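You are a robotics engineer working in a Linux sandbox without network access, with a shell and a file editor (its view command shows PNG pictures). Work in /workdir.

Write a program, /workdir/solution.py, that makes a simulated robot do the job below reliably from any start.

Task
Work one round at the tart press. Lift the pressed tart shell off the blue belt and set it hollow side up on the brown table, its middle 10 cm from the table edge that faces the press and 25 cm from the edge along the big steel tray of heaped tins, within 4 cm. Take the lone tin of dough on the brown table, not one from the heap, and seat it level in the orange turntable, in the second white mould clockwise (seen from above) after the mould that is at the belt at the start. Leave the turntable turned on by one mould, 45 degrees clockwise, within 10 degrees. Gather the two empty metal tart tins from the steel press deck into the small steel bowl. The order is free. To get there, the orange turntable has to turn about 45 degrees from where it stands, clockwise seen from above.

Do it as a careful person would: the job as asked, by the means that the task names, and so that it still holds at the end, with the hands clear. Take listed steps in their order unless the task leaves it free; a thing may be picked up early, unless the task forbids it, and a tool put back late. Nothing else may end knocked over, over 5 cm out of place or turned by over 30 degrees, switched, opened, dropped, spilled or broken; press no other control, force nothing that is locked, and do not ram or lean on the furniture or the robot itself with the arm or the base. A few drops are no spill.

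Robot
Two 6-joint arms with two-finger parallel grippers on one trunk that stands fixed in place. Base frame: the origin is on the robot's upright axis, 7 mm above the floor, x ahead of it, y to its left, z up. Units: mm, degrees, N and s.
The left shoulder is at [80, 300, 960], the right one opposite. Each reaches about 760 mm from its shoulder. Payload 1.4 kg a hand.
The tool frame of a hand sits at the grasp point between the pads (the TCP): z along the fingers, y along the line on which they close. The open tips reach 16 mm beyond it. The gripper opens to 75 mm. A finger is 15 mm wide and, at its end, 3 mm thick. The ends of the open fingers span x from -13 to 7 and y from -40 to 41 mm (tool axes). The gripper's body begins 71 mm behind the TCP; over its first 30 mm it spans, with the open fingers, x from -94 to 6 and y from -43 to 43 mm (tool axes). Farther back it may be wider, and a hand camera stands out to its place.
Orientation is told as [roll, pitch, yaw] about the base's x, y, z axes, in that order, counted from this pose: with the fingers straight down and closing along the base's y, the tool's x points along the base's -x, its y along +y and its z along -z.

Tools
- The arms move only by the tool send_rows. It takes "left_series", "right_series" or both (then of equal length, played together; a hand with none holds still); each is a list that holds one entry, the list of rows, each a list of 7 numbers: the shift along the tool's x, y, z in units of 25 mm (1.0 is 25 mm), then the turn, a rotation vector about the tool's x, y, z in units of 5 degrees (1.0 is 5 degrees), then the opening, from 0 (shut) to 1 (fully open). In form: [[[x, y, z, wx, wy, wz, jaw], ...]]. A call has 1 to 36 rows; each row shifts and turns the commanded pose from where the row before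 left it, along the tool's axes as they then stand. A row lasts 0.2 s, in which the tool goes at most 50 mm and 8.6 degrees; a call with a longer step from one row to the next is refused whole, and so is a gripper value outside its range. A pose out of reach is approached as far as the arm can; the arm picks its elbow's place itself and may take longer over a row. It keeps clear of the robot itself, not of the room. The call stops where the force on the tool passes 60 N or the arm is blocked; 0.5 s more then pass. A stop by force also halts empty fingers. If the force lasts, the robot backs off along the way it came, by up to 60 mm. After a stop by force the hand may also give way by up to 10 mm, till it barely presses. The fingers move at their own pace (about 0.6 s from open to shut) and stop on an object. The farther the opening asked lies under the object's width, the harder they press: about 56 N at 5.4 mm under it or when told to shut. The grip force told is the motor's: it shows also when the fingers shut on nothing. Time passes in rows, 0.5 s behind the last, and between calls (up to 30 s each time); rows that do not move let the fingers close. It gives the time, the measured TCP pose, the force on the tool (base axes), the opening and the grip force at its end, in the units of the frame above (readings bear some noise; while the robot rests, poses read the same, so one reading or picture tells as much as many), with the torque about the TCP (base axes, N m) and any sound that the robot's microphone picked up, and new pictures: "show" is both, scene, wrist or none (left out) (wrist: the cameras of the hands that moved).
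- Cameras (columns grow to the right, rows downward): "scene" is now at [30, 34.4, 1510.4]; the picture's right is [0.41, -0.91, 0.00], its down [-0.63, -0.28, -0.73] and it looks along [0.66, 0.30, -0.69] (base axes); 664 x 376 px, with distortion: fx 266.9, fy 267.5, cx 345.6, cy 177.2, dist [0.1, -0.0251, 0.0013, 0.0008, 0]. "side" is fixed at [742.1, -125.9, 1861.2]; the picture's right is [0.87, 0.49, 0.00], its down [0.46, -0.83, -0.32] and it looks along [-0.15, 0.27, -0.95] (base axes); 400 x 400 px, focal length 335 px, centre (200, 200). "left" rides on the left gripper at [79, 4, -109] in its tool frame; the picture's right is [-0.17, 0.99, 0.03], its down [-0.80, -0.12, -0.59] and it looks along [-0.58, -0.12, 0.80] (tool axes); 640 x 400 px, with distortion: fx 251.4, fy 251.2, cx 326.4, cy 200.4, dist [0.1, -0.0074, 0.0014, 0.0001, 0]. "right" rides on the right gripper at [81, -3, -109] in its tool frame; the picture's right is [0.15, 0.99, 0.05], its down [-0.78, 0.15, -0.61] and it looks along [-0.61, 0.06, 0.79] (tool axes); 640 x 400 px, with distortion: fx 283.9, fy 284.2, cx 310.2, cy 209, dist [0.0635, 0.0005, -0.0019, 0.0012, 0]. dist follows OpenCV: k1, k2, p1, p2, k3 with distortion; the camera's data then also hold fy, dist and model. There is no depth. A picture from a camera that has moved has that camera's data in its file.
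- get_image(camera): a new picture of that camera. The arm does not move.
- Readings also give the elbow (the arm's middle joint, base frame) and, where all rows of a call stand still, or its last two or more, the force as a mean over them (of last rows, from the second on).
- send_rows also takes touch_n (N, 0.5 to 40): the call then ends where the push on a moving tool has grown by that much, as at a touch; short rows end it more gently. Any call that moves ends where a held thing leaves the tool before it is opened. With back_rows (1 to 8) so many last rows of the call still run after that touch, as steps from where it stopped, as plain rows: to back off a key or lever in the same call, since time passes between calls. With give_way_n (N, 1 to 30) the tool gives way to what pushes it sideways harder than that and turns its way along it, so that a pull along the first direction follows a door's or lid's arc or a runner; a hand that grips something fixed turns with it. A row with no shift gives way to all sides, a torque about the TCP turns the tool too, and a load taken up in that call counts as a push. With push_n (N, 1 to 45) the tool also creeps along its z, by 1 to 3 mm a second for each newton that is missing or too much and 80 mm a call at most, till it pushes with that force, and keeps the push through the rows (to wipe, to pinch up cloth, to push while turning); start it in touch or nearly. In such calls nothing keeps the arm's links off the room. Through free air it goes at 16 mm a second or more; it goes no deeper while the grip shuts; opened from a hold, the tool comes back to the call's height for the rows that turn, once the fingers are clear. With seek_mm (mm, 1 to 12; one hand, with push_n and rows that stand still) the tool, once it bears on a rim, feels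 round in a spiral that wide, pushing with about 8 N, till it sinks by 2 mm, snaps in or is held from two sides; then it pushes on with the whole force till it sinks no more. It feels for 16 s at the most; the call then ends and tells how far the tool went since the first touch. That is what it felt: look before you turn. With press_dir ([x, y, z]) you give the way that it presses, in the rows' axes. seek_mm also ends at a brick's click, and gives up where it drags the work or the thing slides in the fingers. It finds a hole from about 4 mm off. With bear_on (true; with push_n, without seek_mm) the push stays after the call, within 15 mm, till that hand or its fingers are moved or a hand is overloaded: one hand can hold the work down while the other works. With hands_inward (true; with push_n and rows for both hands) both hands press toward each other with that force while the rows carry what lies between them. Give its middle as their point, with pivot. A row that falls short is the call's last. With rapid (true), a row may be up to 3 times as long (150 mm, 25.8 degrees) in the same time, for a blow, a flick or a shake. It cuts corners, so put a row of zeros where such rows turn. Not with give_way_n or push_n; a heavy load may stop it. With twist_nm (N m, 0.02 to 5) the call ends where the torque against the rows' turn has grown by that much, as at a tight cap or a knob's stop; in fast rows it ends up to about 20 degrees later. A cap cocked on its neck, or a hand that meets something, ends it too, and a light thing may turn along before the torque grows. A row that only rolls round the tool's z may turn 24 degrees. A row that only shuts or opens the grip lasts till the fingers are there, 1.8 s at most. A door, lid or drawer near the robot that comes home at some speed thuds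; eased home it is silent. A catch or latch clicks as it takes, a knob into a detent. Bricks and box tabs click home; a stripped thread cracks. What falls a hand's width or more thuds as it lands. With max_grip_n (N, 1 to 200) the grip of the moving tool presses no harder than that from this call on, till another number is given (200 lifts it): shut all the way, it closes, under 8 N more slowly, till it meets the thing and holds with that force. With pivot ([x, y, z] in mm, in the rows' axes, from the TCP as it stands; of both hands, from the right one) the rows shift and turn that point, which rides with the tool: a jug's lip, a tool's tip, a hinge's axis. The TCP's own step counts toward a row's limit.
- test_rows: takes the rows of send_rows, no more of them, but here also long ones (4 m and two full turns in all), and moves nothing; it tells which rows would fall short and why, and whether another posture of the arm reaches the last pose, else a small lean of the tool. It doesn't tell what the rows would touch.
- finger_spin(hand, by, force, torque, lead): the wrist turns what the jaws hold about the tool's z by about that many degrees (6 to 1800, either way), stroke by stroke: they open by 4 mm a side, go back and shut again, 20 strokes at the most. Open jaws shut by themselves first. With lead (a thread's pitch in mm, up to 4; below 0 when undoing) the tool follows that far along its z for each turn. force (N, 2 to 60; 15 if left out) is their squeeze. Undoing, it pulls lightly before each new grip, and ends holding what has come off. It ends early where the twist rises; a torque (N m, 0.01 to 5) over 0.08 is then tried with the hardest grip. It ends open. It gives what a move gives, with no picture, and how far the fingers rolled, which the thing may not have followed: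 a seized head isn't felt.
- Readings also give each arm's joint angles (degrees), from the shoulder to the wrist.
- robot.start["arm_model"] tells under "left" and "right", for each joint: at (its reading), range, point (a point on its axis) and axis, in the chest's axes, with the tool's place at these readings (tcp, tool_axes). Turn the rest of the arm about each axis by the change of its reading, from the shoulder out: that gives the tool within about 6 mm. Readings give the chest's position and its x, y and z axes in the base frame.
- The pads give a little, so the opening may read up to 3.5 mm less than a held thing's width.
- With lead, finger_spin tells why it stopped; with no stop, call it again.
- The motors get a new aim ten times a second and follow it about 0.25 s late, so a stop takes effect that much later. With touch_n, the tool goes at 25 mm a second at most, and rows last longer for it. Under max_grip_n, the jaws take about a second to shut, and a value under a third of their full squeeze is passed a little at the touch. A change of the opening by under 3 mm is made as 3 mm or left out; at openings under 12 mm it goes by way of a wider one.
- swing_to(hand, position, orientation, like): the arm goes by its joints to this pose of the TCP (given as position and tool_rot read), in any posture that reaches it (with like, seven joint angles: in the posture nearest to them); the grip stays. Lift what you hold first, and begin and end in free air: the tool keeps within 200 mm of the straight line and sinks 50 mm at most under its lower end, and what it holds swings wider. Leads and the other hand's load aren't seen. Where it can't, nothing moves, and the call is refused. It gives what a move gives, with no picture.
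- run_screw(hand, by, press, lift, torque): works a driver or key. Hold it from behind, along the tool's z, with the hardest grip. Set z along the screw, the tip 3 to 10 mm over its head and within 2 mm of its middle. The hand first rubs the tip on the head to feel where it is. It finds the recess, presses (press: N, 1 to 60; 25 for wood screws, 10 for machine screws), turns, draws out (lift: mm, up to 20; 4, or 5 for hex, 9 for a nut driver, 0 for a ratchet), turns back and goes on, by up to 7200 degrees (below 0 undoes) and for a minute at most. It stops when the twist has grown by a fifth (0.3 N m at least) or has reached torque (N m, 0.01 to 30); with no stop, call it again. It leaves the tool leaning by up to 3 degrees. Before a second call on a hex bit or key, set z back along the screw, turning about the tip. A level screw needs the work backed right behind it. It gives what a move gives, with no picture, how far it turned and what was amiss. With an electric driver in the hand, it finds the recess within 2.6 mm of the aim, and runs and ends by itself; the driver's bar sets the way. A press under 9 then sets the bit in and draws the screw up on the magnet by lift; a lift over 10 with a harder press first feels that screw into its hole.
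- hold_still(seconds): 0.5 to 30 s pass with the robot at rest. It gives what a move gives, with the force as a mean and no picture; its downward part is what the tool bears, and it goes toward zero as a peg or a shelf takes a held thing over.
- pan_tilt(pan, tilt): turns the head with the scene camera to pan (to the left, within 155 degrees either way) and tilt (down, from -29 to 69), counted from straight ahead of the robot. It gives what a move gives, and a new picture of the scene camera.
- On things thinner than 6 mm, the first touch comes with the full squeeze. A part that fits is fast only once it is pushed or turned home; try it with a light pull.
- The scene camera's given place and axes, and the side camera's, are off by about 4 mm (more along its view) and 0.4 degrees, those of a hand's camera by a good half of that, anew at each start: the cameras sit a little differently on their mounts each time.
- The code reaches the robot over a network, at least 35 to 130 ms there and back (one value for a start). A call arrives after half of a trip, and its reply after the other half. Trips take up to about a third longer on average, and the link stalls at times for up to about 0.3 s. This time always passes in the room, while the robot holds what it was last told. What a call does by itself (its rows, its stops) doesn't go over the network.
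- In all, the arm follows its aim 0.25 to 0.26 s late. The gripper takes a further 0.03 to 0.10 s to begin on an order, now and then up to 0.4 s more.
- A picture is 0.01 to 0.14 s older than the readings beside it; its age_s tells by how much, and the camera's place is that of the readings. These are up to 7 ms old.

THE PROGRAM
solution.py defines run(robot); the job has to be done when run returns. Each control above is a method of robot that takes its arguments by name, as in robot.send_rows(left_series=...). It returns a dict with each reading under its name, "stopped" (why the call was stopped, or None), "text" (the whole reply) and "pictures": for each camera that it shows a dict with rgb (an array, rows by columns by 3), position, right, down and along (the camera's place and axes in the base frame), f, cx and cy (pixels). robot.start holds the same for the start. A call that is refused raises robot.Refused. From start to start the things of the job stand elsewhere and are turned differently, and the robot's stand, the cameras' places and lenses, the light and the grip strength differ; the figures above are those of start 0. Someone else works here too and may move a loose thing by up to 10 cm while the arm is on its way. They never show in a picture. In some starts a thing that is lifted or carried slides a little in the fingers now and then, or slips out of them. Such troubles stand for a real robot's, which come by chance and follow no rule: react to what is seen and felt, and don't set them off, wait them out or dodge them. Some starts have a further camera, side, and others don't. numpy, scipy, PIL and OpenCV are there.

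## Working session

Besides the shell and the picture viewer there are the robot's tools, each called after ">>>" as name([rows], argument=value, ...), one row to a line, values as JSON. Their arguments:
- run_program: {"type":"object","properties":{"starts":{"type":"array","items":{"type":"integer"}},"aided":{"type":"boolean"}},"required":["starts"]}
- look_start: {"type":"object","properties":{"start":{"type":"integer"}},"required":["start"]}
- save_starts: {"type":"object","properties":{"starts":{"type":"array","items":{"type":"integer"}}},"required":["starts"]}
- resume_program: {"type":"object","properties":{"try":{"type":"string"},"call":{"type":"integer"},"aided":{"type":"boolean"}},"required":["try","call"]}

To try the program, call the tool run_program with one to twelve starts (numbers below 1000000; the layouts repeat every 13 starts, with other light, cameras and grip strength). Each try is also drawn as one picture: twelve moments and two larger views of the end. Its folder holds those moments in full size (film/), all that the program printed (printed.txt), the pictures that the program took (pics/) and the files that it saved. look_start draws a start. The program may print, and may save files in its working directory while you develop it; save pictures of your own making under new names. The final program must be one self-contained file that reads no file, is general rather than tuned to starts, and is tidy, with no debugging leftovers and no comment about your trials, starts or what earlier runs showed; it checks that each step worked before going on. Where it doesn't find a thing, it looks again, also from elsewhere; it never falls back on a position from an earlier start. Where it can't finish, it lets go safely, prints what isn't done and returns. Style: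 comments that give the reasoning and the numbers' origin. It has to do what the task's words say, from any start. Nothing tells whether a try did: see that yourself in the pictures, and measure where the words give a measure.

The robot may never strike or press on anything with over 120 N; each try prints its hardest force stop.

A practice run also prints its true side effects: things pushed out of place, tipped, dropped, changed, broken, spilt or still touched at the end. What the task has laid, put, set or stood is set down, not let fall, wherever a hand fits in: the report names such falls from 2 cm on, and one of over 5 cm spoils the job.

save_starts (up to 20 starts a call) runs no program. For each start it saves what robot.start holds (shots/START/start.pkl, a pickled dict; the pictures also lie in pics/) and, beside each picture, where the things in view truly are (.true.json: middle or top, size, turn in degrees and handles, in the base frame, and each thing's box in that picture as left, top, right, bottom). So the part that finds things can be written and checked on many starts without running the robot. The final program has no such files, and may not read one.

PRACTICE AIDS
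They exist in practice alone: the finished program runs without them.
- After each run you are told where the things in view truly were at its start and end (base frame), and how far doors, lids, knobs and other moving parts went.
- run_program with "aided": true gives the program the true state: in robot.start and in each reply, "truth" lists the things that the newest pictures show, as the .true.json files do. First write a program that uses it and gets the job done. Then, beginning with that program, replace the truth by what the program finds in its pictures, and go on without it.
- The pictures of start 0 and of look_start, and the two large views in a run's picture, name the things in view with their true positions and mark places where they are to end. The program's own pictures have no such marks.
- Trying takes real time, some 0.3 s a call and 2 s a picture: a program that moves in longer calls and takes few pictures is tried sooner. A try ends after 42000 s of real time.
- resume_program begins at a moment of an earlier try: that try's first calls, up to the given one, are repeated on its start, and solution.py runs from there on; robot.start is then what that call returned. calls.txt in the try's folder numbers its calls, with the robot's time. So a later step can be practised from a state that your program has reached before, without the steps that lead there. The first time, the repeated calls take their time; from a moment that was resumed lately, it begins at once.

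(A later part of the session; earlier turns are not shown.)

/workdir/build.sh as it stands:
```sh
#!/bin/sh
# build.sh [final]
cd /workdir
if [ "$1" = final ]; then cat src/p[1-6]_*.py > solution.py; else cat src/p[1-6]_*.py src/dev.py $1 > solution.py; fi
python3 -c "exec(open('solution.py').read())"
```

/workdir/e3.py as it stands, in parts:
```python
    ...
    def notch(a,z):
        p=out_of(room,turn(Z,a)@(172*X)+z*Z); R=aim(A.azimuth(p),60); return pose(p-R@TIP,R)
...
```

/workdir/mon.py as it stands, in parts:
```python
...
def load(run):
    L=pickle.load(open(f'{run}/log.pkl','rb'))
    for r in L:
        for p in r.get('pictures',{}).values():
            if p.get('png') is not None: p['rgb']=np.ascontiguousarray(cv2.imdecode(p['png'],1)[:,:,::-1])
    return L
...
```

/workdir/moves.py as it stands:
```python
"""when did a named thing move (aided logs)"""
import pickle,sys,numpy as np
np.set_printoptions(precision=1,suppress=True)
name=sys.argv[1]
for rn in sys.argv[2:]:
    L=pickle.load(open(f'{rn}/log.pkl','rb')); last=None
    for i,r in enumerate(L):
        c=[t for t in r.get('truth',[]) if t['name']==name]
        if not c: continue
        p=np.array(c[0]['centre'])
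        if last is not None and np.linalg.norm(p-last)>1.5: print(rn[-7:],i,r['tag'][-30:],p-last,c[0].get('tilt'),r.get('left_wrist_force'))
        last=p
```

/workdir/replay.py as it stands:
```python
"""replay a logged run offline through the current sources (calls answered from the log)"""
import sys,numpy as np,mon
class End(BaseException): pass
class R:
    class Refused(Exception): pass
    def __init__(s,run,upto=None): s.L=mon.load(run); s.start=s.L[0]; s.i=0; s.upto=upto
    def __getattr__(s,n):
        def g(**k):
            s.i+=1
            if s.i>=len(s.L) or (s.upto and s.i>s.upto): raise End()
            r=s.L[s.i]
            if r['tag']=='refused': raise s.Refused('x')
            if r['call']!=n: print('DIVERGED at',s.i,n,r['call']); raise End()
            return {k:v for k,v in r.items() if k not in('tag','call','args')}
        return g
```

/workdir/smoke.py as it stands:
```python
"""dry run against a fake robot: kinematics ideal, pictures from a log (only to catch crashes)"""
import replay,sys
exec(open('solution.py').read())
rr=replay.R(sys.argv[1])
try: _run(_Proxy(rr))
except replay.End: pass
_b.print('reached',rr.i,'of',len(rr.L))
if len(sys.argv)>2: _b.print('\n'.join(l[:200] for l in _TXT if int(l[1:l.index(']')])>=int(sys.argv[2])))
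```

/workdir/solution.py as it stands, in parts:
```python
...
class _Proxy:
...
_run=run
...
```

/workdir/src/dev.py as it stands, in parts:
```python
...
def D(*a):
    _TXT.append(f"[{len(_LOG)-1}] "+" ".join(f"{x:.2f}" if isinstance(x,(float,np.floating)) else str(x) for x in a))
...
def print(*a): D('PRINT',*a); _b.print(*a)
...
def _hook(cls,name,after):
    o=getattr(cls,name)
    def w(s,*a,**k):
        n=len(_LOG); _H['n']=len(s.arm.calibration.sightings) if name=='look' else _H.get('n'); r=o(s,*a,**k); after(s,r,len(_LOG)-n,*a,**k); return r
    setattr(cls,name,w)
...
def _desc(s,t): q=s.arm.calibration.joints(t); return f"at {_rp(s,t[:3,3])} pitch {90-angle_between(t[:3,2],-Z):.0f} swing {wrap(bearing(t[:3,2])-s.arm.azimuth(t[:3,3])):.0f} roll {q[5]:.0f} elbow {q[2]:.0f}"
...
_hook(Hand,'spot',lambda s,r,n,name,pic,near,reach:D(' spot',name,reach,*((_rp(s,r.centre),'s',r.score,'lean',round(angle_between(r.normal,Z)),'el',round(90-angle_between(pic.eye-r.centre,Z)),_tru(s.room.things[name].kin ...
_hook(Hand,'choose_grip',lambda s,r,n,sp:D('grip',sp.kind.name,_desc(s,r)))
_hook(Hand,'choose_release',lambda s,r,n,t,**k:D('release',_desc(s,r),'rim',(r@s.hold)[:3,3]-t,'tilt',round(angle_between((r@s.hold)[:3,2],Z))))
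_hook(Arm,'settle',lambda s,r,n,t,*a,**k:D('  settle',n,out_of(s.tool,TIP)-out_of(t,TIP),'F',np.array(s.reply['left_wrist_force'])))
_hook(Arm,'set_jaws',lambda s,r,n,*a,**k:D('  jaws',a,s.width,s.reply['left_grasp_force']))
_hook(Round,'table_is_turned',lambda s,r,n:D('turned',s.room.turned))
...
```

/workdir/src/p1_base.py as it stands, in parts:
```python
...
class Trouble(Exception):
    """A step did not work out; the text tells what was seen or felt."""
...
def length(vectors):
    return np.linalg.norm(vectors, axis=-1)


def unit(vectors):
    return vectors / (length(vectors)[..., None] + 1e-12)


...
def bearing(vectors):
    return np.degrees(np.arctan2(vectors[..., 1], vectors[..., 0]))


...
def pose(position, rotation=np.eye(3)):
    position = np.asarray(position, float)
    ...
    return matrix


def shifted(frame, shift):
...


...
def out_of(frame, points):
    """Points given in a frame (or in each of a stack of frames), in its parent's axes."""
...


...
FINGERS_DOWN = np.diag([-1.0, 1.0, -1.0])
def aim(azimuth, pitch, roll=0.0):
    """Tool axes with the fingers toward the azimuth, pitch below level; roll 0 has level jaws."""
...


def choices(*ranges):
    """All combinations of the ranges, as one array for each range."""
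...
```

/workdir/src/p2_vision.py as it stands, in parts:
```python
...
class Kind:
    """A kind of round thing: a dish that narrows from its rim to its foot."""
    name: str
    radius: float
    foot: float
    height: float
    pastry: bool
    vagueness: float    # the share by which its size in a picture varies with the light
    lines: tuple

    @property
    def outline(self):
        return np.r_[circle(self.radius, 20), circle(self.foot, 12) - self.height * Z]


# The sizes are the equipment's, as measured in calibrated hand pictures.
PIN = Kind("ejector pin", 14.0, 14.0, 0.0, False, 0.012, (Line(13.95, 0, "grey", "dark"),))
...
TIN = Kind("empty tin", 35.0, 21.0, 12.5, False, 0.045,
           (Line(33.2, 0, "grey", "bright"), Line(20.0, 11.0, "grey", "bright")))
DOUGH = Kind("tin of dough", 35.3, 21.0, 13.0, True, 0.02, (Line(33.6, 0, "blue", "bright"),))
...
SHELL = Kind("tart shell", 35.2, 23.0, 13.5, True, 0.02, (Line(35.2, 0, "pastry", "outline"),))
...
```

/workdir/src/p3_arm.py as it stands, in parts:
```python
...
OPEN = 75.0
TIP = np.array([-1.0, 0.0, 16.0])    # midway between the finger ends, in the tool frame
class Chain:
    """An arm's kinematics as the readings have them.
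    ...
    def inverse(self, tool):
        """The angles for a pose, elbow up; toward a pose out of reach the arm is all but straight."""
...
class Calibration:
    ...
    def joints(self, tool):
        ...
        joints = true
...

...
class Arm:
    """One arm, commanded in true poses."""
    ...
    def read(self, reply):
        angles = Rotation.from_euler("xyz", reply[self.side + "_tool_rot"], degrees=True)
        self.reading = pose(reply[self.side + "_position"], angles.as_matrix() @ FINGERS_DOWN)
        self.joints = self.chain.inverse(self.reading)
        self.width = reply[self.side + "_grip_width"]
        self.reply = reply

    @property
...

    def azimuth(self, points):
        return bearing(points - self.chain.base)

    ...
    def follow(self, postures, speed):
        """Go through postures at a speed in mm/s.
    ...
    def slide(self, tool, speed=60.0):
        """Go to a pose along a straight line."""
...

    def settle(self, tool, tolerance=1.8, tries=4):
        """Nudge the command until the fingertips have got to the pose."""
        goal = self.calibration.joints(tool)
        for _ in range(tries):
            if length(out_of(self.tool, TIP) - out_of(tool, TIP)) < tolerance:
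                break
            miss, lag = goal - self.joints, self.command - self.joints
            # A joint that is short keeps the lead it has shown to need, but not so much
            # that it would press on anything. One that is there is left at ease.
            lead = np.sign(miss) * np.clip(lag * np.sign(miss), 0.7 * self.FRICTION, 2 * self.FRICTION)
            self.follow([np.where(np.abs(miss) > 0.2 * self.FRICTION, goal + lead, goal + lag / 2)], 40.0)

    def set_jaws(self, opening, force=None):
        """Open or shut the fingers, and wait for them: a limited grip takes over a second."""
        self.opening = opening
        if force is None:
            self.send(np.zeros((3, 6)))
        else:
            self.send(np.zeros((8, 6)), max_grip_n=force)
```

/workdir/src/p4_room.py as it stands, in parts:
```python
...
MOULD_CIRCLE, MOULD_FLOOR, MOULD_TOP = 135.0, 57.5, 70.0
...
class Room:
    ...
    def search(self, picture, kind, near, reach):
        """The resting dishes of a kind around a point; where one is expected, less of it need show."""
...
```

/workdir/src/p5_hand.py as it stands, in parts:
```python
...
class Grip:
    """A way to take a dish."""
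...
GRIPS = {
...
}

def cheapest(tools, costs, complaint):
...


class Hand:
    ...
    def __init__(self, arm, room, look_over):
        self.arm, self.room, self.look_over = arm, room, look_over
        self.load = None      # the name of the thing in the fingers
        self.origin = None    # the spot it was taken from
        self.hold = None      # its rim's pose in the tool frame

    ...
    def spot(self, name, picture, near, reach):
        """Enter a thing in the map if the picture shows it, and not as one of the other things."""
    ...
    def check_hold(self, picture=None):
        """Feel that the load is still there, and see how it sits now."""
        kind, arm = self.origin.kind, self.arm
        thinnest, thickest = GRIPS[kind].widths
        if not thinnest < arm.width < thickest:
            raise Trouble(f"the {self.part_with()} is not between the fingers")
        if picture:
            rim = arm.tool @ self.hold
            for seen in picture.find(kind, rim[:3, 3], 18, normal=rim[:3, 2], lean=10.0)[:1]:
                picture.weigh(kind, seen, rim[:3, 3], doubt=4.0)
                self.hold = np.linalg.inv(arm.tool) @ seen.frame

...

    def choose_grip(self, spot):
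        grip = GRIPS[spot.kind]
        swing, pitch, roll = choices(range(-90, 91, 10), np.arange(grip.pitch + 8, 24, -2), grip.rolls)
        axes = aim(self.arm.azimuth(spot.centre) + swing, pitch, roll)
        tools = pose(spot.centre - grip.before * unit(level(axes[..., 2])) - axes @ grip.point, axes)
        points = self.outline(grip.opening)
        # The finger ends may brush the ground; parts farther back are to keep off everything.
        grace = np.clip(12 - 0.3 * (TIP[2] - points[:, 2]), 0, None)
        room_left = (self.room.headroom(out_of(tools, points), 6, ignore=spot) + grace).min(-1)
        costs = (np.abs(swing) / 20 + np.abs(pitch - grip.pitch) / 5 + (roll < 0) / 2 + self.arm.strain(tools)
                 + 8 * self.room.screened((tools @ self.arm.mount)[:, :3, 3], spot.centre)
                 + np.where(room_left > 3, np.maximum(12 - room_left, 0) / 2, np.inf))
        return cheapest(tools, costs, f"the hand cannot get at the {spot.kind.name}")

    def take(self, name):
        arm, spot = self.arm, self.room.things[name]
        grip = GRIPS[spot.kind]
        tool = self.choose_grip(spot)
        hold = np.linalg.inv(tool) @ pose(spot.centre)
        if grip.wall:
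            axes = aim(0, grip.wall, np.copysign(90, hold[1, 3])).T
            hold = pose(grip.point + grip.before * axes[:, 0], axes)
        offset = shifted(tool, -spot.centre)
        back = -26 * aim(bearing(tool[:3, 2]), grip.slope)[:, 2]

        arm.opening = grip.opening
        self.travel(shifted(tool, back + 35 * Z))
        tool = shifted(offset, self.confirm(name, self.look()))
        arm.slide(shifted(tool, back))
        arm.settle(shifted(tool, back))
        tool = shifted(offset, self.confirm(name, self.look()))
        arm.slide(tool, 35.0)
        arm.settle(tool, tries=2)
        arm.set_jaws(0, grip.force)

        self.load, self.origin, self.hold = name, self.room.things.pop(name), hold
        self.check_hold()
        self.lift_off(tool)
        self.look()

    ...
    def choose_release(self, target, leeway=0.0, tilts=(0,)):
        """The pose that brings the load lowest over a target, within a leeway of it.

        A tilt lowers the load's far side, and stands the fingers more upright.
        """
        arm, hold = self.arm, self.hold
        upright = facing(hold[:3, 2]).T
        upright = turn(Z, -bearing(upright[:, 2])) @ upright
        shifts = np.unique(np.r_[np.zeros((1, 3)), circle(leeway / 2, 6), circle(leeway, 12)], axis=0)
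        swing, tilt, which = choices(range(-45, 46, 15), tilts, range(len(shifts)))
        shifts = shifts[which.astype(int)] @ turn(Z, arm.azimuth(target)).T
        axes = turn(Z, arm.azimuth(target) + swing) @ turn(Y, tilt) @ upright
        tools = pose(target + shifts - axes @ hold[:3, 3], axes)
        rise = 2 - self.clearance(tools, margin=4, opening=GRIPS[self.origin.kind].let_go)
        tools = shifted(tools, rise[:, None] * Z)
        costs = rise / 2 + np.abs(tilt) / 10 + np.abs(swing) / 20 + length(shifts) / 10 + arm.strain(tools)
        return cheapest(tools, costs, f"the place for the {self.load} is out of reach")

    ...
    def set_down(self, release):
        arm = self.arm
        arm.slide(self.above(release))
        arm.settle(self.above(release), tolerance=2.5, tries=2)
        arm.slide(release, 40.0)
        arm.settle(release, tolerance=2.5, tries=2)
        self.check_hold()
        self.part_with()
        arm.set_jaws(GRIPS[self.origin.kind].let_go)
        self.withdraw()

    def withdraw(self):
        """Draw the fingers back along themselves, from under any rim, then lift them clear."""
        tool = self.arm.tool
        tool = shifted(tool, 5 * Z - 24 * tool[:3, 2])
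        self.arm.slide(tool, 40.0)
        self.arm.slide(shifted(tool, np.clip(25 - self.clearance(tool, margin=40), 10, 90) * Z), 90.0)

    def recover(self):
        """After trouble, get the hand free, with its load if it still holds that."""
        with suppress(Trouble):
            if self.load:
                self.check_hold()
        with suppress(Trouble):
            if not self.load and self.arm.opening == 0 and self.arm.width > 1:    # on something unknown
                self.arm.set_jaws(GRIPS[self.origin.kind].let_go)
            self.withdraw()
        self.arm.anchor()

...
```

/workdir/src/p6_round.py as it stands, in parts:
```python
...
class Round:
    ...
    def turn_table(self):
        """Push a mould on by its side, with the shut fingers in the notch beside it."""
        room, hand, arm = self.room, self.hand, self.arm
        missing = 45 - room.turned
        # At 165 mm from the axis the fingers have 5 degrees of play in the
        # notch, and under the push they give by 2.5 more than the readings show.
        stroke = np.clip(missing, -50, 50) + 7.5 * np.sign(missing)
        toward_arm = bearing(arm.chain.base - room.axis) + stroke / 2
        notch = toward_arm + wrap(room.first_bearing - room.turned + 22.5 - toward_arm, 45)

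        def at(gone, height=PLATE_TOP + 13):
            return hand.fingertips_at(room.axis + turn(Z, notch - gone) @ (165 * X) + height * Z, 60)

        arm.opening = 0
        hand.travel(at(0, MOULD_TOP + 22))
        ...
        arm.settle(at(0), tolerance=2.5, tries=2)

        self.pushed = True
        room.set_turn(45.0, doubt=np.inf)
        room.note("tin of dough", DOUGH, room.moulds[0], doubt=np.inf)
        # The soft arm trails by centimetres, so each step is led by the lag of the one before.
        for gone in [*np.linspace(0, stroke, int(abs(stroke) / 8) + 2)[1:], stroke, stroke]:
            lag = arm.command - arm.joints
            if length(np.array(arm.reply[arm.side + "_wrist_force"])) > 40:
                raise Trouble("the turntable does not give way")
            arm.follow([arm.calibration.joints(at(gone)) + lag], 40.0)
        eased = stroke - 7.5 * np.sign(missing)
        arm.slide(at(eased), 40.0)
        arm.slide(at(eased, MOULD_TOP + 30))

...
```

```bash
cd /workdir
cat > ed.py <<'E'
import glob
def sub(n,a,b):
    f=glob.glob(f'/workdir/src/p{n}_*.py')[0] if isinstance(n,int) else n
    s=open(f).read(); assert s.count(a)==1,(f,a,s.count(a)); open(f,'w').write(s.replace(a,b))
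E
python3 - <<'E'
from ed import sub
sub(3,'''        self.reply = reply
''','''        self.force = np.array(reply[self.side + "_wrist_force"])
        self.reply = reply
''')
sub(3,'''    def azimuth(self''','''    @property
    def presses(self):
        """Whether the hand bears down on something; friction alone shows as up to 4 N upward."""
        return self.force[2] > 6

    def azimuth(self''')
sub(3,'''            if length(out_of(self.tool, TIP) - out_of(tool, TIP)) < tolerance:''','''            if length(out_of(self.tool, TIP) - out_of(tool, TIP)) < tolerance or self.presses:''')
sub(3,'''    def set_jaws(self''','''    def land(self, tool, back):
        """Go to a pose short of which the hand may touch down, and ease back till it hardly presses."""
        self.slide(tool, 30.0)
        self.settle(tool, tolerance=2.5, tries=2)
        for _ in range(4):
            if not self.presses:
                break
            # Where it is stiffest, the arm gives by a millimetre for 3 N.
            tool = shifted(tool, self.force[2] / 4 * unit(back))
            self.follow([self.calibration.joints(tool)], 40.0)

    def set_jaws(self''')
sub(5,'''    TIN: Grip((-1, 0, 8), 31.5, (90, -90), 52, 52, 42, 17, 15, (1.5, 8), 14),
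    SHELL: Grip((-1, 0, 8), 32.0, (90, -90), 49, 49, 49, 19, 4, (2, 9), 16),
    DOUGH: Grip((-2, 0, 9), 0.0, (0,), 65, 35, 0, OPEN, 10, (60, 73), OPEN),
''','''    TIN: [Grip((-1, 0, 8), 31.5, (90, -90), 52, 52, 42, 17, 15, (1.5, 8), 14)],
    SHELL: [Grip((-1, 0, 7), 32.0, (90, -90), 49, 49, 49, 19, 4, (2, 9), 16)],
    DOUGH: [Grip((-2, 0, 9), 0.0, (0,), 65, 35, 0, OPEN, 10, (60, 73), OPEN),
            Grip((-1, 0, 8), 31.5, (90, -90), 46, 46, 42, 19, 4, (1.5, 12), 17)],
''')
sub(5,'''        self.hold = None      # its''','''        self.grip = None      # the way it was taken
        self.hold = None      # its''')
sub(5,'GRIPS[kind].widths','self.grip.widths')
sub(5,'''    def choose_grip(self, spot):
        grip = GRIPS[spot.kind]
        swing, pitch, roll = choices(range(-90, 91, 10), np.arange(grip.pitch + 8, 24, -2), grip.rolls)''','''    def choose_grip(self, spot):
        for grip in GRIPS[spot.kind]:
            tools, costs = self.rate_grip(spot, grip)
            if np.isfinite(costs.min()):
                return grip, tools[costs.argmin()]
        raise Trouble(f"the hand cannot get at the {spot.kind.name}")

    def rate_grip(self, spot, grip):
        """Poses for a grip from all sides, and their costs."""
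        swing, pitch, roll = choices(range(-90, 91, 10), np.arange(grip.pitch + 8, 18, -2), grip.rolls)''')
sub(5,'''        return cheapest(tools, costs, f"the hand cannot get at the {spot.kind.name}")
''','''        return tools, costs
''')
sub(5,'''        grip = GRIPS[spot.kind]
        tool = self.choose_grip(spot)
''','''        grip, tool = self.choose_grip(spot)
''')
sub(5,'''        back = -26 * aim(bearing(tool[:3, 2]), grip.slope)[:, 2]
''','''        back = -26 * (tool[:3, 2] if grip.wall else aim(bearing(tool[:3, 2]), grip.slope)[:, 2])
''')
sub(5,'''        arm.slide(tool, 35.0)
        arm.settle(tool, tries=2)
''','''        arm.land(tool, back)
''')
sub(5,'''        self.load, self.origin, self.hold = name, self.room.things.pop(name), hold''','''        self.load, self.origin, self.grip, self.hold = name, self.room.things.pop(name), grip, hold''')
sub(5,'''margin=4, opening=GRIPS[self.origin.kind].let_go)''','''margin=6, opening=self.grip.let_go)''')
sub(5,'''        arm.slide(release, 40.0)
        arm.settle(release, tolerance=2.5, tries=2)
''','''        arm.land(release, Z)
''')
sub(5,'''        arm.set_jaws(GRIPS[self.origin.kind].let_go)
        self.withdraw()''','''        arm.set_jaws(self.grip.let_go)
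        self.withdraw()''')
sub(5,'''self.arm.set_jaws(GRIPS[self.origin.kind].let_go)''','''self.arm.set_jaws(self.grip.let_go if self.grip else OPEN)''')
sub(5,'''5 * Z - 24 * tool[:3, 2]''','''10 * Z - 20 * tool[:3, 2]''')
sub(6,'''if length(np.array(arm.reply[arm.side + "_wrist_force"])) > 40:''','''if length(arm.force) > 40:''')
sub(6,'''        # At 165 mm from the axis the fingers have 5 degrees of play in the
        # notch, and under the push they give by 2.5 more than the readings show.
        stroke = np.clip(missing, -50, 50) + 7.5 * np.sign(missing)''','''        # At 165 mm from the axis the fingers have 4.5 degrees of play in the notch.
        play = 4.5 * np.sign(missing)
        stroke = np.clip(missing, -50, 50) + play''')
sub(6,'''        eased = stroke - 7.5 * np.sign(missing)
        arm.slide(at(eased), 40.0)
        arm.slide(at(eased, MOULD_TOP + 30))''','''        arm.slide(at(stroke - play), 40.0)
        arm.slide(at(stroke - play, MOULD_TOP + 30))''')
sub('src/dev.py',"D('grip',sp.kind.name,_desc(s,r))","D('grip',sp.kind.name,_desc(s,r[1]))")
sub('src/dev.py',"_hook(Arm,'set_jaws'","_hook(Arm,'land',lambda s,r,n,t,*a,**k:D('  land',n,out_of(s.tool,TIP)-out_of(t,TIP),'F',s.force))\n_hook(Arm,'set_jaws'")
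E
echo "GRIPS[DOUGH]=GRIPS[DOUGH][1:]" > e6.py; ./build.sh; python3 smoke.py runs/010_start0; ./build.sh e6.py
cat > sm.py <<'E'
"""compact summary of a dev run"""
import sys,re
pat=sys.argv[1]
for rn in sys.argv[2:]:
    print('==',rn)
    for l in open(f'{rn}/dbg.txt'):
        if re.search(pat,l): print(re.sub(r' +',' ',l.rstrip()).replace('[ ','[')[:170])
E
```

```text
Trouble: the tin of dough is not between the fingers.
DIVERGED at 28 send_rows get_image
reached 28 of 143
```

>>> run_program(starts=[5,8], aided=true)

```text
start 5: the program ran to its end; ended at 966 s after 506 calls; force stops 0; side effects: none; picture: runs/011_start5/film.png
truly, at the start (base frame, mm): tart shell middle [429.0, 750.0, 860.0], turned -89.0 degrees; brown table top [604.0, 506.0, 795.0], turned -91.0 degrees; tin of dough middle [473.0, 530.0, 803.0], turned 53.0 degrees; front mould top [45.0, 631.0, 853.0], turned -91.0 degrees; orange turntable middle [40.0, 766.0, 836.0], turned to -0.0 degrees (shut 0.0, open 360.0); browned tart tin middle [191.0, 576.0, 802.0], turned 96.0 degrees; small steel bowl middle [536.0, 401.0, 826.0], turned -111.0 degrees; browned tart tin middle [274.0, 674.0, 802.0], turned -33.0 degrees; dough crumb middle [109.0, 615.0, 835.0], turned -91.0 degrees; second ejector pin middle [139.0, 674.0, 841.0], slid to -0.0 (shut 0.0, open 14.0); third ejector pin middle [45.0, 631.0, 841.0], slid to -0.0 (shut 0.0, open 14.0); first ejector pin middle [174.0, 771.0, 841.0], slid to -0.0 (shut 0.0, open 14.0); fourth ejector pin middle [-52.0, 667.0, 841.0], slid to -0.0 (shut 0.0, open 14.0); sweep arm middle [142.0, 859.0, 888.0], slid to 0.0 (shut 0.0, open 130.0); eighth ejector pin middle [131.0, 865.0, 841.0], slid to -0.0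 (shut 0.0, open 14.0); slotted guard door middle [33.0, 836.0, 995.0], turned to 0.0 degrees (shut 0.0, open 110.0)
truly, at the end (base frame, mm): tart shell middle [505.0, 569.0, 803.0], turned -106.0 degrees; brown table top [604.0, 506.0, 795.0], turned -91.0 degrees; tin of dough middle [805.0, 700.0, 803.0], turned 46.0 degrees; front mould top [44.0, 631.0, 853.0], turned -91.0 degrees; orange turntable middle [40.0, 766.0, 836.0], turned to 360.2 degrees (shut 0.0, open 360.0); browned tart tin middle [535.0, 400.0, 806.0], turned 48.0 degrees; small steel bowl middle [535.0, 400.0, 826.0], turned -111.0 degrees; browned tart tin middle [529.0, 397.0, 814.0], turned -83.0 degrees; tin of dough middle [410.0, 241.0, 808.0], turned 93.0 degrees; tin of dough middle [410.0, 232.0, 794.0], turned -145.0 degrees; tin of dough middle [399.0, 4.0, 794.0], turned 52.0 degrees; tin of dough middle [407.0, 234.0, 779.0], turned -20.0 degrees; tin of dough middle [481.0, 2.0, 793.0], turned 47.0 degrees; tin of dough middle [409.0, 9.0, 779.0], turned -100.0 degrees; tin of dough middle [409.0, 10.0, 765.0], turned 4.0 degrees; tin of dough middle [484.0, 7.0, 779.0], turned 113.0 degrees
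truly, parts that move: orange turntable turns from 0 (shut) to 360 (open) degrees: -0 at the start, -0 to 360.2 on the way, 360.2 at the end; second ejector pin slides from 0 (shut) to 14 (open) mm: -0 at the start, -0 to -0 on the way, -0 at the end; third ejector pin slides from 0 (shut) to 14 (open) mm: -0 at the start, -0 to -0 on the way, -0 at the end; first ejector pin slides from 0 (shut) to 14 (open) mm: -0 at the start, -0 to -0 on the way, -0 at the end; fourth ejector pin slides from 0 (shut) to 14 (open) mm: -0 at the start, -0 to -0 on the way, -0 at the end; sweep arm slides from 0 (shut) to 130 (open) mm: 0 at the start, 0 to 0 on the way, 0 at the end; eighth ejector pin slides from 0 (shut) to 14 (open) mm: -0 at the start, -0 to -0 on the way, -0 at the end; slotted guard door turns from 0 (shut) to 110 (open) degrees: 0 at the start, 0 to 0 on the way, 0 at the end
Trouble: the tin of dough is not between the fingers.
Trouble: the tin of dough is not between the fingers.
Trouble: the tin of dough is not between the fingers.
Trouble: the left arm stopped: stopped in row 4 (left hand): the held thing left the tool; the commanded pose is now the measured one.
Trouble: the tin of dough is not between the fingers.
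Trouble: the tin of dough is not between the fingers.
Trouble: the tin of dough is not between the fingers.
Trouble: the tin of dough is not between the fingers.
Trouble: the tin of dough is not between the fingers.
Trouble: the tin of dough is not between the fingers.
Trouble: the tin of dough is not between the fingers.
Trouble: the tin of dough is not between the fingers.
Trouble: the hand cannot get at the tin of dough.
Trouble: the hand cannot get at the tin of dough.
Trouble: the tin of dough is nowhere to be seen.
Not done: seat the tin of dough in its mould; turn the turntable on by one mould.

start 8: the program ran to its end; ended at 1467 s after 717 calls; force stops 0; side effects: none; picture: runs/011_start8/film.png
truly, at the start (base frame, mm): tart shell middle [816.0, 228.0, 875.0], turned -146.0 degrees; brown table top [753.0, -81.0, 810.0], turned -139.0 degrees; tin of dough middle [679.0, 54.0, 817.0], turned -83.0 degrees; front mould top [475.0, 420.0, 867.0], turned -139.0 degrees; orange turntable middle [572.0, 514.0, 850.0], turned to -0.0 degrees (shut 0.0, open 360.0); browned tart tin middle [552.0, 273.0, 816.0], turned -139.0 degrees; small steel bowl middle [659.0, -163.0, 840.0], turned 148.0 degrees; browned tart tin middle [653.0, 277.0, 816.0], turned -64.0 degrees; tin of dough middle [354.0, -299.0, 843.0], turned 46.0 degrees; tin of dough middle [305.0, -268.0, 827.0], turned 116.0 degrees; tin of dough middle [282.0, -249.0, 833.0], turned -76.0 degrees; tin of dough middle [294.0, -324.0, 808.0], turned -1.0 degrees; tin of dough middle [353.0, -266.0, 822.0], turned -177.0 degrees; tin of dough middle [340.0, -381.0, 837.0], turned 134.0 degrees; tin of dough middle [387.0, -341.0, 842.0], turned 86.0 degrees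; tin of dough middle [340.0, -382.0, 822.0], turned -138.0 degrees
truly, at the end (base frame, mm): tart shell middle [848.0, -16.0, 817.0], turned -164.0 degrees; brown table top [753.0, -81.0, 810.0], turned -139.0 degrees; tin of dough middle [771.0, 9.0, 817.0], turned -174.0 degrees; front mould top [658.0, 409.0, 867.0], turned -54.0 degrees; orange turntable middle [572.0, 514.0, 850.0], turned to 634.7 degrees (shut 0.0, open 360.0); browned tart tin middle [659.0, -163.0, 820.0], turned 145.0 degrees; small steel bowl middle [659.0, -163.0, 840.0], turned 148.0 degrees; browned tart tin middle [659.0, -165.0, 825.0], turned -116.0 degrees; tin of dough middle [354.0, -299.0, 843.0], turned 46.0 degrees; tin of dough middle [305.0, -268.0, 827.0], turned 116.0 degrees; tin of dough middle [282.0, -249.0, 833.0], turned -76.0 degrees; tin of dough middle [294.0, -324.0, 808.0], turned -1.0 degrees; tin of dough middle [353.0, -266.0, 822.0], turned -177.0 degrees; tin of dough middle [300.0, -322.0, 793.0], turned 65.0 degrees; tin of dough middle [340.0, -381.0, 837.0], turned 134.0 degrees; tin of dough middle [387.0, -341.0, 842.0], turned 86.0 degrees
truly, parts that move: orange turntable turns from 0 (shut) to 360 (open) degrees: -0 at the start, -0 to 634.7 on the way, 634.7 at the end; third ejector pin slides from 0 (shut) to 14 (open) mm: -0 at the start, -0 to -0 on the way, -0 at the end; second ejector pin slides from 0 (shut) to 14 (open) mm: -0 at the start, -0 to -0 on the way, -0 at the end; first ejector pin slides from 0 (shut) to 14 (open) mm: -0 at the start, -0 to -0 on the way, -0 at the end; eighth ejector pin slides from 0 (shut) to 14 (open) mm: -0 at the start, -0 to -0 on the way, -0 at the end; seventh ejector pin slides from 0 (shut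) to 14 (open) mm: -0 at the start, -0 to -0 on the way, -0 at the end; sixth ejector pin slides from 0 (shut) to 14 (open) mm: -0 at the start, -0 to -0 on the way, -0 at the end; fifth ejector pin slides from 0 (shut) to 14 (open) mm: -0 at the start, -0 to -0 on the way, -0 at the end
Trouble: the tin of dough is not between the fingers.
Trouble: the tin of dough is not between the fingers.
Trouble: the tin of dough is not between the fingers.
Trouble: the tin of dough is not between the fingers.
Trouble: the tin of dough is not between the fingers.
Trouble: the tin of dough is not between the fingers.
Trouble: the tin of dough is not between the fingers.
Trouble: the tart shell is nowhere to be seen.
Trouble: the tin of dough is not between the fingers.
Trouble: the tin of dough is not between the fingers.
Trouble: the left arm stopped: stopped in row 4 (left hand): the held thing left the tool; the commanded pose is now the measured one.
Trouble: the left arm stopped: stopped in row 4 (left hand): the held thing left the tool; the commanded pose is now the measured one.
Trouble: the left arm stopped: stopped in row 6 (left hand): the held thing left the tool; the commanded pose is now the measured one.
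Trouble: the left arm stopped: stopped in row 4 (left hand): the held thing left the tool; the commanded pose is now the measured one.
Trouble: the left arm stopped: stopped in row 6 (left hand): the held thing left the tool; the commanded pose is now the measured one.
Trouble: the hand cannot get at the tart shell.
Trouble: the hand cannot get at the tart shell.
Trouble: the hand cannot get at the tart shell.
Trouble: the hand cannot get at the tart shell.
Trouble: the hand cannot get at the tart shell.
Trouble: the hand cannot get at the tart shell.
Trouble: the hand cannot get at the tart shell.
Not done: seat the tin of dough in its mould; turn the turntable on by one mould; set the tart shell on the table.
```

```bash
cd /workdir && python3 moves.py 'tart shell' runs/011_start8 | head -24; python3 sm.py 'shell|land' runs/011_start8 | awk '/shell/{f=1} f' | head -24; python3 sm.py 'land|jaws|grip e' runs/011_start5 | grep -A2 'grip e'
```

```text
_start8 295 sh/place_shell/take/land/slide [ 2. -1.  0.] 3 [-10.4, 1.9, 0.3]
_start8 298 lish/place_shell/take/set_jaws [ 4. -1. 10.] 13 [-4.1, 0.4, 0.4]
_start8 299 lace_shell/take/lift_off/slide [ 0.  0. 12.] 12 [10.7, -0.8, -3.0]
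_start8 301 /accomplish/place_shell/travel [-109. -186.  -44.] 6 [1.2, -0.1, 2.1]
_start8 303 ish/place_shell/set_down/slide [ 0.  1. -9.] 7 [3.2, -1.5, 0.7]
_start8 306 lace_shell/set_down/land/slide [  3.  -2. -11.] 5 [-6.2, 2.8, 2.2]
_start8 309 /place_shell/set_down/set_jaws [ 0.  0. -2.] 0 [0.3, -0.9, -0.3]
_start8 396 ish/seat_dough/take/land/slide [ 9. -4.  2.] 5 [-7.5, 3.5, 2.5]
_start8 397 sh/seat_dough/take/land/settle [-7.  2. 11.] 43 [-1.3, 1.4, 1.8]
_start8 399 plish/seat_dough/take/set_jaws [  8.  -5. -13.] 0 [3.7, -2.4, -1.1]
_start8 411 ish/seat_dough/take/land/slide [ 7. -2.  0.] 0 [-8.1, 4.0, 1.2]
_start8 412 sh/seat_dough/take/land/settle [-5.  1. 12.] 40 [-1.2, 0.3, 2.0]
_start8 413 sh/seat_dough/take/land/settle [-1. -1.  1.] 43 [-8.6, 3.2, 1.9]
_start8 414 plish/seat_dough/take/set_jaws [ 23.  -6. -13.] 0 [-3.8, 1.0, 0.8]
_start8 430 plish/seat_dough/take/set_jaws [13. -5.  0.] 0 [0.9, -0.7, 1.1]
_start8 442 seat_dough/take/lift_off/slide [0. 0. 3.] 17 [3.0, -1.1, -2.6]
_start8 444 k/accomplish/seat_dough/travel [ 28.  -9. -10.] 21 [-9.2, 3.3, 0.3]
_start8 457 plish/seat_dough/take/set_jaws [ 2. -1.  0.] 20 [0.4, -0.3, 2.0]
_start8 458 seat_dough/take/lift_off/slide [ 26. -10.  -7.] 0 [-0.3, 0.8, -0.4]
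_start8 472 plish/seat_dough/take/set_jaws [ 26. -13.   0.] 0 [0.6, 0.0, 0.4]
[18] look shell[3.8_2.4_-2.7] dough[-4.9_-0.4_9.1]
[27] land 3 [1.8 -0.8 3.4] F [-2.7 2.1 0.9]
[40] land 3 [1.4 -1.3 2.9] F [-5.7 2.8 0.6]
[53] land 3 [2.3 -1.2 4.7] F [3.7 -1.8 0.6]
[66] land 3 [1.5 -0.9 3.9] F [-0.8 -0.6 0. ]
[80] land 3 [0.7 -1. 3.3] F [-3.1 2.5 1.4]
[97] land 3 [2.6 0.6 3. ] F [-6.5 2. 3. ]
[110] land 3 [1.5 -1.1 3.9] F [-4.6 0.6 2.9]
[286] look shell[-1.7_2.6_1.7]
[286] spot tart shell 15 [375.3 0.5 72.8] s 0.95 lean 2 el 38 true-est [-5.4 -0.8 5. ] tilt 3
[286] grip tart shell at [343.1 -19.7 75.8] pitch 31 swing -11 roll 96 elbow 30
[288] look shell[-0.4_-0.8_1._]
[288] spot tart shell 15 [376.4 -0.3 72.6] s 0.94 lean 2 el 38 true-est [-5.5 0.6 5.2] tilt 3
[294] look shell[-1.4_-1.4_1._]
[294] spot tart shell 15 [377.4 -2.2 72.7] s 0.92 lean 2 el 27 true-est [-4.7 2.6 5. ] tilt 3
[297] land 3 [2.6 -0.7 7.6] F [3.5 -0.5 -1.5]
[308] land 3 [1.7 -1.8 7.3] F [-6.7 3.7 0.3]
[313] spot tart shell 15 NONE true-est [-3. -0.6 20.3] tilt 0
[313] spot tart shell 130 NONE true-est [-3. -0.6 20.3] tilt 0
[317] spot tart shell 400 NONE true-est [54.7 -112.6 33.8] tilt 0
[319] spot tart shell 150 NONE true-est [-3. -0.6 20.3] tilt 0
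[321] spot tart shell 150 NONE true-est [-113. -0.6 20.3] tilt 0
[323] spot tart shell 150 NONE true-est [-3. -110.6 20.3] tilt 0
[325] spot tart shell 150 NONE true-est [107. -0.6 20.3] tilt 0
[313] grip empty tin at [134.8 -222.8 18.8] pitch 52 swing -0 roll 86 elbow 154
[323] land 2 [-4.7 -7.3 3.3] F [1.4 -2.1 -1. ]
[324] jaws (0, 15) 2.30 13.00
--
[341] grip empty tin at [215.9 -122.5 18.8] pitch 52 swing -0 roll 88 elbow 126
[351] land 2 [-5.5 -6.7 4.6] F [-0.9 -5.9 3.8]
[352] jaws (0, 15) 3.80 17.30
```

```bash
cd /workdir && cat > t22.py <<'E'
import replay,sys
exec(open(sys.argv[1]+'/solution.py').read())
lo,hi=int(sys.argv[2]),int(sys.argv[3])
rr=replay.R(sys.argv[1],hi)
of=Arm.follow; od=print
def print(*a): pass
def f(s,p,v):
    of(s,p,v)
    if rr.i>=lo: _b.print(rr.i,rr.L[rr.i]['tag'][-18:],'cmd',s.command,'lag',s.command-s.joints,'tip',out_of(s.tool,TIP),'cmd-tip',out_of(s.calibration.tool(s.command),TIP)-out_of(s.tool,TIP),s.force)
Arm.follow=f
try: _run(_Proxy(rr))
except replay.End: pass
E
python3 t22.py runs/011_start8 287 309; python3 sm.py 'settle|grip|release' runs/010_start8 | head -22
```

```text
287 _shell/take/travel cmd [-5.7 59.  40.1 22.4 -9.2 96.4] lag [ 0.4  0.6  1.  -0.6 -0.4  0.3] tip [777.9 236.9 932.4] cmd-tip [ -1.4   4.2 -13. ] [ 6.  -1.2  1.7]
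289 e_shell/take/slide cmd [-5.7 61.9 43.9 16.2 -9.4 96.5] lag [ 0.4  0.5  1.5 -1.  -0.4  0.2] tip [779.  236.3 891.8] cmd-tip [ -3.2   4.5 -15.1] [-0.6  0.   2.7]
290 _shell/take/settle cmd [-5.4 61.6 44.2 15.8 -9.3 96.4] lag [ 0.3  0.2  1.6 -1.3  0.1  0.1] tip [778.6 240.  889.3] cmd-tip [ -2.4   4.2 -10. ] [-1.8 -0.9  1.2]
291 _shell/take/settle cmd [-6.  61.4 44.2 15.8 -8.9 96.4] lag [-0.   0.1  1.5 -1.3  0.4  0.1] tip [778.2 237.6 889.5] cmd-tip [-2.2  1.4 -7.9] [0.9 0.5 0.7]
292 _shell/take/settle cmd [-5.7 61.4 44.2 15.8 -8.7 96.5] lag [ 0.2  0.   1.3 -1.   0.2  0.1] tip [778.4 239.8 889.8] cmd-tip [-2.1  3.  -7.4] [-2.3 -0.6  1. ]
293 _shell/take/settle cmd [-5.7 61.4 44.2 15.8 -9.4 96.1] lag [ 0.2 -0.   1.2 -0.9 -0.4  0. ] tip [777.9 238.6 887.9] cmd-tip [-1.8  1.4 -5.8] [-1.3  0.4  1.5]
295 ll/take/land/slide cmd [-6.6 70.  30.4 21.4 -8.5 96. ] lag [-0.   0.5  1.  -0.4  0.1 -0. ] tip [799.2 230.  877.7] cmd-tip [ -2.9   0.5 -12.9] [-10.4   1.9   0.3]
296 l/take/land/settle cmd [-6.3 69.7 31.3 20.8 -8.6 96. ] lag [ 0.1  0.1  2.  -1.1  0.2 -0. ] tip [799.5 231.6 878. ] cmd-tip [ -3.5   2.4 -13. ] [3.9 0.3 0.3]
297 l/take/land/settle cmd [-6.4 68.9 31.3 20.4 -8.4 96. ] lag [ 0.1 -0.6  2.  -1.3  0.4 -0. ] tip [799.9 231.2 879.1] cmd-tip [-2.   2.3 -3.2] [ 3.5 -0.5 -1.5]
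299 ake/lift_off/slide cmd [-6.4 67.2 27.3 26.2 -8.7 96.1] lag [ 0.1 -2.2  1.8 -1.  -0.1  0.2] tip [798.  230.7 891.1] cmd-tip [-0.2  1.2 16.8] [10.7 -0.8 -3. ]
301 place_shell/travel cmd [-25.7  65.   32.4  41.7   1.8  88.4] lag [ 0.1  0.2  2.2 -1.9  0.3 -0. ] tip [692.8  48.  853.5] cmd-tip [ -1.4   3.4 -12.4] [ 1.2 -0.1  2.1]
303 ell/set_down/slide cmd [-25.6  65.   32.6  41.4   1.9  88.4] lag [ 0.1 -0.5  2.  -1.5  0.4 -0.1] tip [693.1  50.3 845. ] cmd-tip [-1.   3.  -4.7] [ 3.2 -1.5  0.7]
304 ll/set_down/settle cmd [-25.6  64.5  33.   41.    2.2  88.4] lag [ 0.1 -0.9  2.3 -1.9  0.4 -0. ] tip [692.7  49.9 845.4] cmd-tip [ 0.1  2.7 -0.4] [-5.4  3.3  0.1]
305 ll/set_down/settle cmd [-25.6  64.1  33.   41.    2.   88.4] lag [ 0.2 -1.3  1.9 -1.3  0.2 -0.1] tip [693.5  49.8 845. ] cmd-tip [0.2 3.  4.4] [-1.3  0.2 -0.8]
306 et_down/land/slide cmd [-25.6  68.   31.1  40.2   1.7  88.4] lag [ 0.1  0.5  1.4 -1.4 -0.   0. ] tip [696.4  48.3 832.4] cmd-tip [ -1.1   2.3 -12. ] [-6.2  2.8  2.2]
307 t_down/land/settle cmd [-25.5  67.7  31.8  39.8   1.8  88.5] lag [ 0.2  0.3  1.9 -1.6  0.  -0. ] tip [697.   48.7 833.1] cmd-tip [ -2.    3.2 -12.8] [-2.1  0.1  1.9]
308 t_down/land/settle cmd [-25.6  67.6  31.8  39.8   1.8  88.5] lag [ 0.2  0.2  1.8 -1.5  0.   0. ] tip [696.7  48.2 833. ] cmd-tip [ -1.8   3.  -11.5] [-6.7  3.7  0.3]
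== runs/010_start8
[18] grip tin of dough at [411.1 -223.5 16.8] pitch 37 swing 0 roll 2 elbow 44
[23] settle 2 [0.8 0.1 -0.6] F [3.4 -1.2 -1.6]
[27] settle 2 [0.6 0.8 1.7] F [-2.7 1.8 0.8]
[30] release at [3.5 -142.4 87.2] pitch 37 swing 0 roll 2 elbow 117 rim [0. 0. 13.4] tilt 0
[32] release at [3.5 -142.4 87.2] pitch 37 swing 0 roll 2 elbow 117 rim [0. 0. 13.4] tilt 0
[34] settle 1 [-1.3 0. -1.1] F [1.7 -1.2 -1.3]
[35] settle 0 [-1.9 -1. -0.9] F [0.2 1.4 3.6]
[43] settle 2 [-0.2 -0.3 -0.1] F [-3. 0. -0.6]
[44] settle 0 [-0.7 0. 1.3] F [0.4 -0.1 2.1]
[60] grip tart shell at [342.6 -22.6 76.3] pitch 31 swing -11 roll 96 elbow 31
[63] settle 0 [-0.9 -0.6 0.6] F [-5.3 0.4 1.6]
[67] settle 2 [1.2 1.2 4.7] F [9.8 -1.1 1.6]
[70] release at [417.3 -217.1 21.2] pitch 47 swing -0 roll 89 elbow 37 rim [-18.6 7.3 3. ] tilt 2
[72] release at [421.9 -216.5 21.4] pitch 44 swing 0 roll 84 elbow 38 rim [-18.6 7.3 5.1] tilt 0
[73] settle 0 [-1.5 1. -1.2] F [3.9 -0.6 0.9]
[74] settle 0 [-0.5 0.9 0.3] F [-7.7 4. 1. ]
[81] grip empty tin at [141.4 -198.1 18.8] pitch 52 swing -0 roll 87 elbow 109
[84] settle 0 [-1. -1.2 -0.9] F [0. -0.9 1.9]
[87] settle 1 [0.9 -0.2 0.8] F [-4.6 1. 1.8]
[90] release at [535.5 -365.1 73.4] pitch 27 swing -32 roll 110 elbow 29 rim [0. 0. 17.5] tilt 15
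[92] release at [534. -365.8 73.1] pitch 30 swing -32 roll 111 elbow 24 rim [0. 0. 12.3] tilt 12
```

```bash
cd /workdir && cat > t23.py <<'E'
import pickle,sys,numpy as np
exec(''.join(open(f'src/{f}.py').read() for f in ('p1_base','p2_vision','p3_arm')))
np.set_printoptions(precision=2,suppress=True,linewidth=200)
def P(r): return pose(r['left_position'],Rotation.from_euler('xyz',r['left_tool_rot'],degrees=True).as_matrix()@FINGERS_DOWN)
for rn in sys.argv[1:]:
    L=pickle.load(open(f'{rn}/log.pkl','rb')); ch=Chain(L[0]['arm_model']['left'],np.array(L[0]['chest position'])); C=P(L[0]); rows=[]; seg=0
    for i,r in enumerate(L[1:],1):
        if r.get('call')=='swing_to': a=r['args']; C=P(dict(left_position=a['position'],left_tool_rot=a['orientation'])); seg+=1
        if r.get('call')=='send_rows':
            qs=[ch.inverse(C)]
            for w in r['args']['left_series'][0]: C=C@pose(25*np.array(w[:3]),Rotation.from_rotvec(5*np.array(w[3:6]),degrees=True).as_matrix()); qs.append(ch.inverse(C))
            if r['stopped']: C=P(r); seg+=1; continue
            if 'travel' in r['tag']: rows.append((seg,i,C,ch.inverse(P(r)),np.clip((qs[-1]-qs[-3])/0.7,-1,1)))
    for s in sorted({r[0] for r in rows}):
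      R=[r for r in rows if r[0]==s]
      for a in range(0,len(R)-7,14):
        B=R[a:a+14]; Cs=np.array([b[2] for b in B]); q=np.array([b[3] for b in B]); sg=np.array([b[4] for b in B]); c0=np.array([600,200,850.])
        def res(x):
            E=pose(c0+x[:3],Rotation.from_rotvec(x[3:6],degrees=True).as_matrix())@pose(-c0); return ((ch.inverse(E@Cs)-q-sg*Arm.FRICTION*x[6])/Arm.FRICTION).ravel()
        f=least_squares(res,np.zeros(7),loss='soft_l1'); print(rn[-10:],s,B[0][1],B[-1][1],f.x,np.std(f.fun).round(2))
E
python3 t23.py runs/011_start8 runs/010_start{0,1,7,8}
```

```text
011_start8 1 5 60 [ 0.1  -0.75 -3.55 -0.13  0.36  0.04  1.62] 0.89
011_start8 3 116 212 [ 0.39 -0.02  0.58 -0.09  0.02  0.08  0.82] 0.77
011_start8 3 229 320 [ 1.68 -2.01  2.32 -0.06 -0.15 -0.02  1.04] 0.75
011_start8 3 322 402 [ 1.13 -2.01  3.18 -0.02 -0.18 -0.09  1.02] 0.63
011_start8 13 491 587 [-0.63 -0.3   0.5  -0.12  0.09  0.1   0.89] 0.72
011_start8 13 602 694 [-0.57  1.35  1.66 -0.19  0.18  0.26  1.06] 0.85
010_start0 1 5 58 [ 0.02  0.64  0.22 -0.01  0.07  0.15  0.92] 1.1
010_start0 1 59 140 [-0.29  2.38  2.44  0.06 -0.23  0.01  0.71] 0.83
010_start1 1 5 62 [-1.02  0.83  0.14 -0.05  0.15  0.07  0.88] 0.91
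010_start1 1 73 134 [-0.11  0.47  0.94 -0.12 -0.06  0.04  0.58] 1.25
010_start7 1 5 61 [-0.11 -0.33  0.06  0.03  0.12 -0.09  0.97] 0.67
010_start7 1 64 141 [ 0.01 -2.38 -1.21 -0.01  0.06 -0.07  1.1 ] 0.87
010_start8 1 5 61 [-1.19  0.08 -0.36 -0.12  0.21  0.14  1.03] 0.67
010_start8 1 71 135 [-0.46  0.08 -2.22  0.03  0.19  0.1   1.13] 0.77
```

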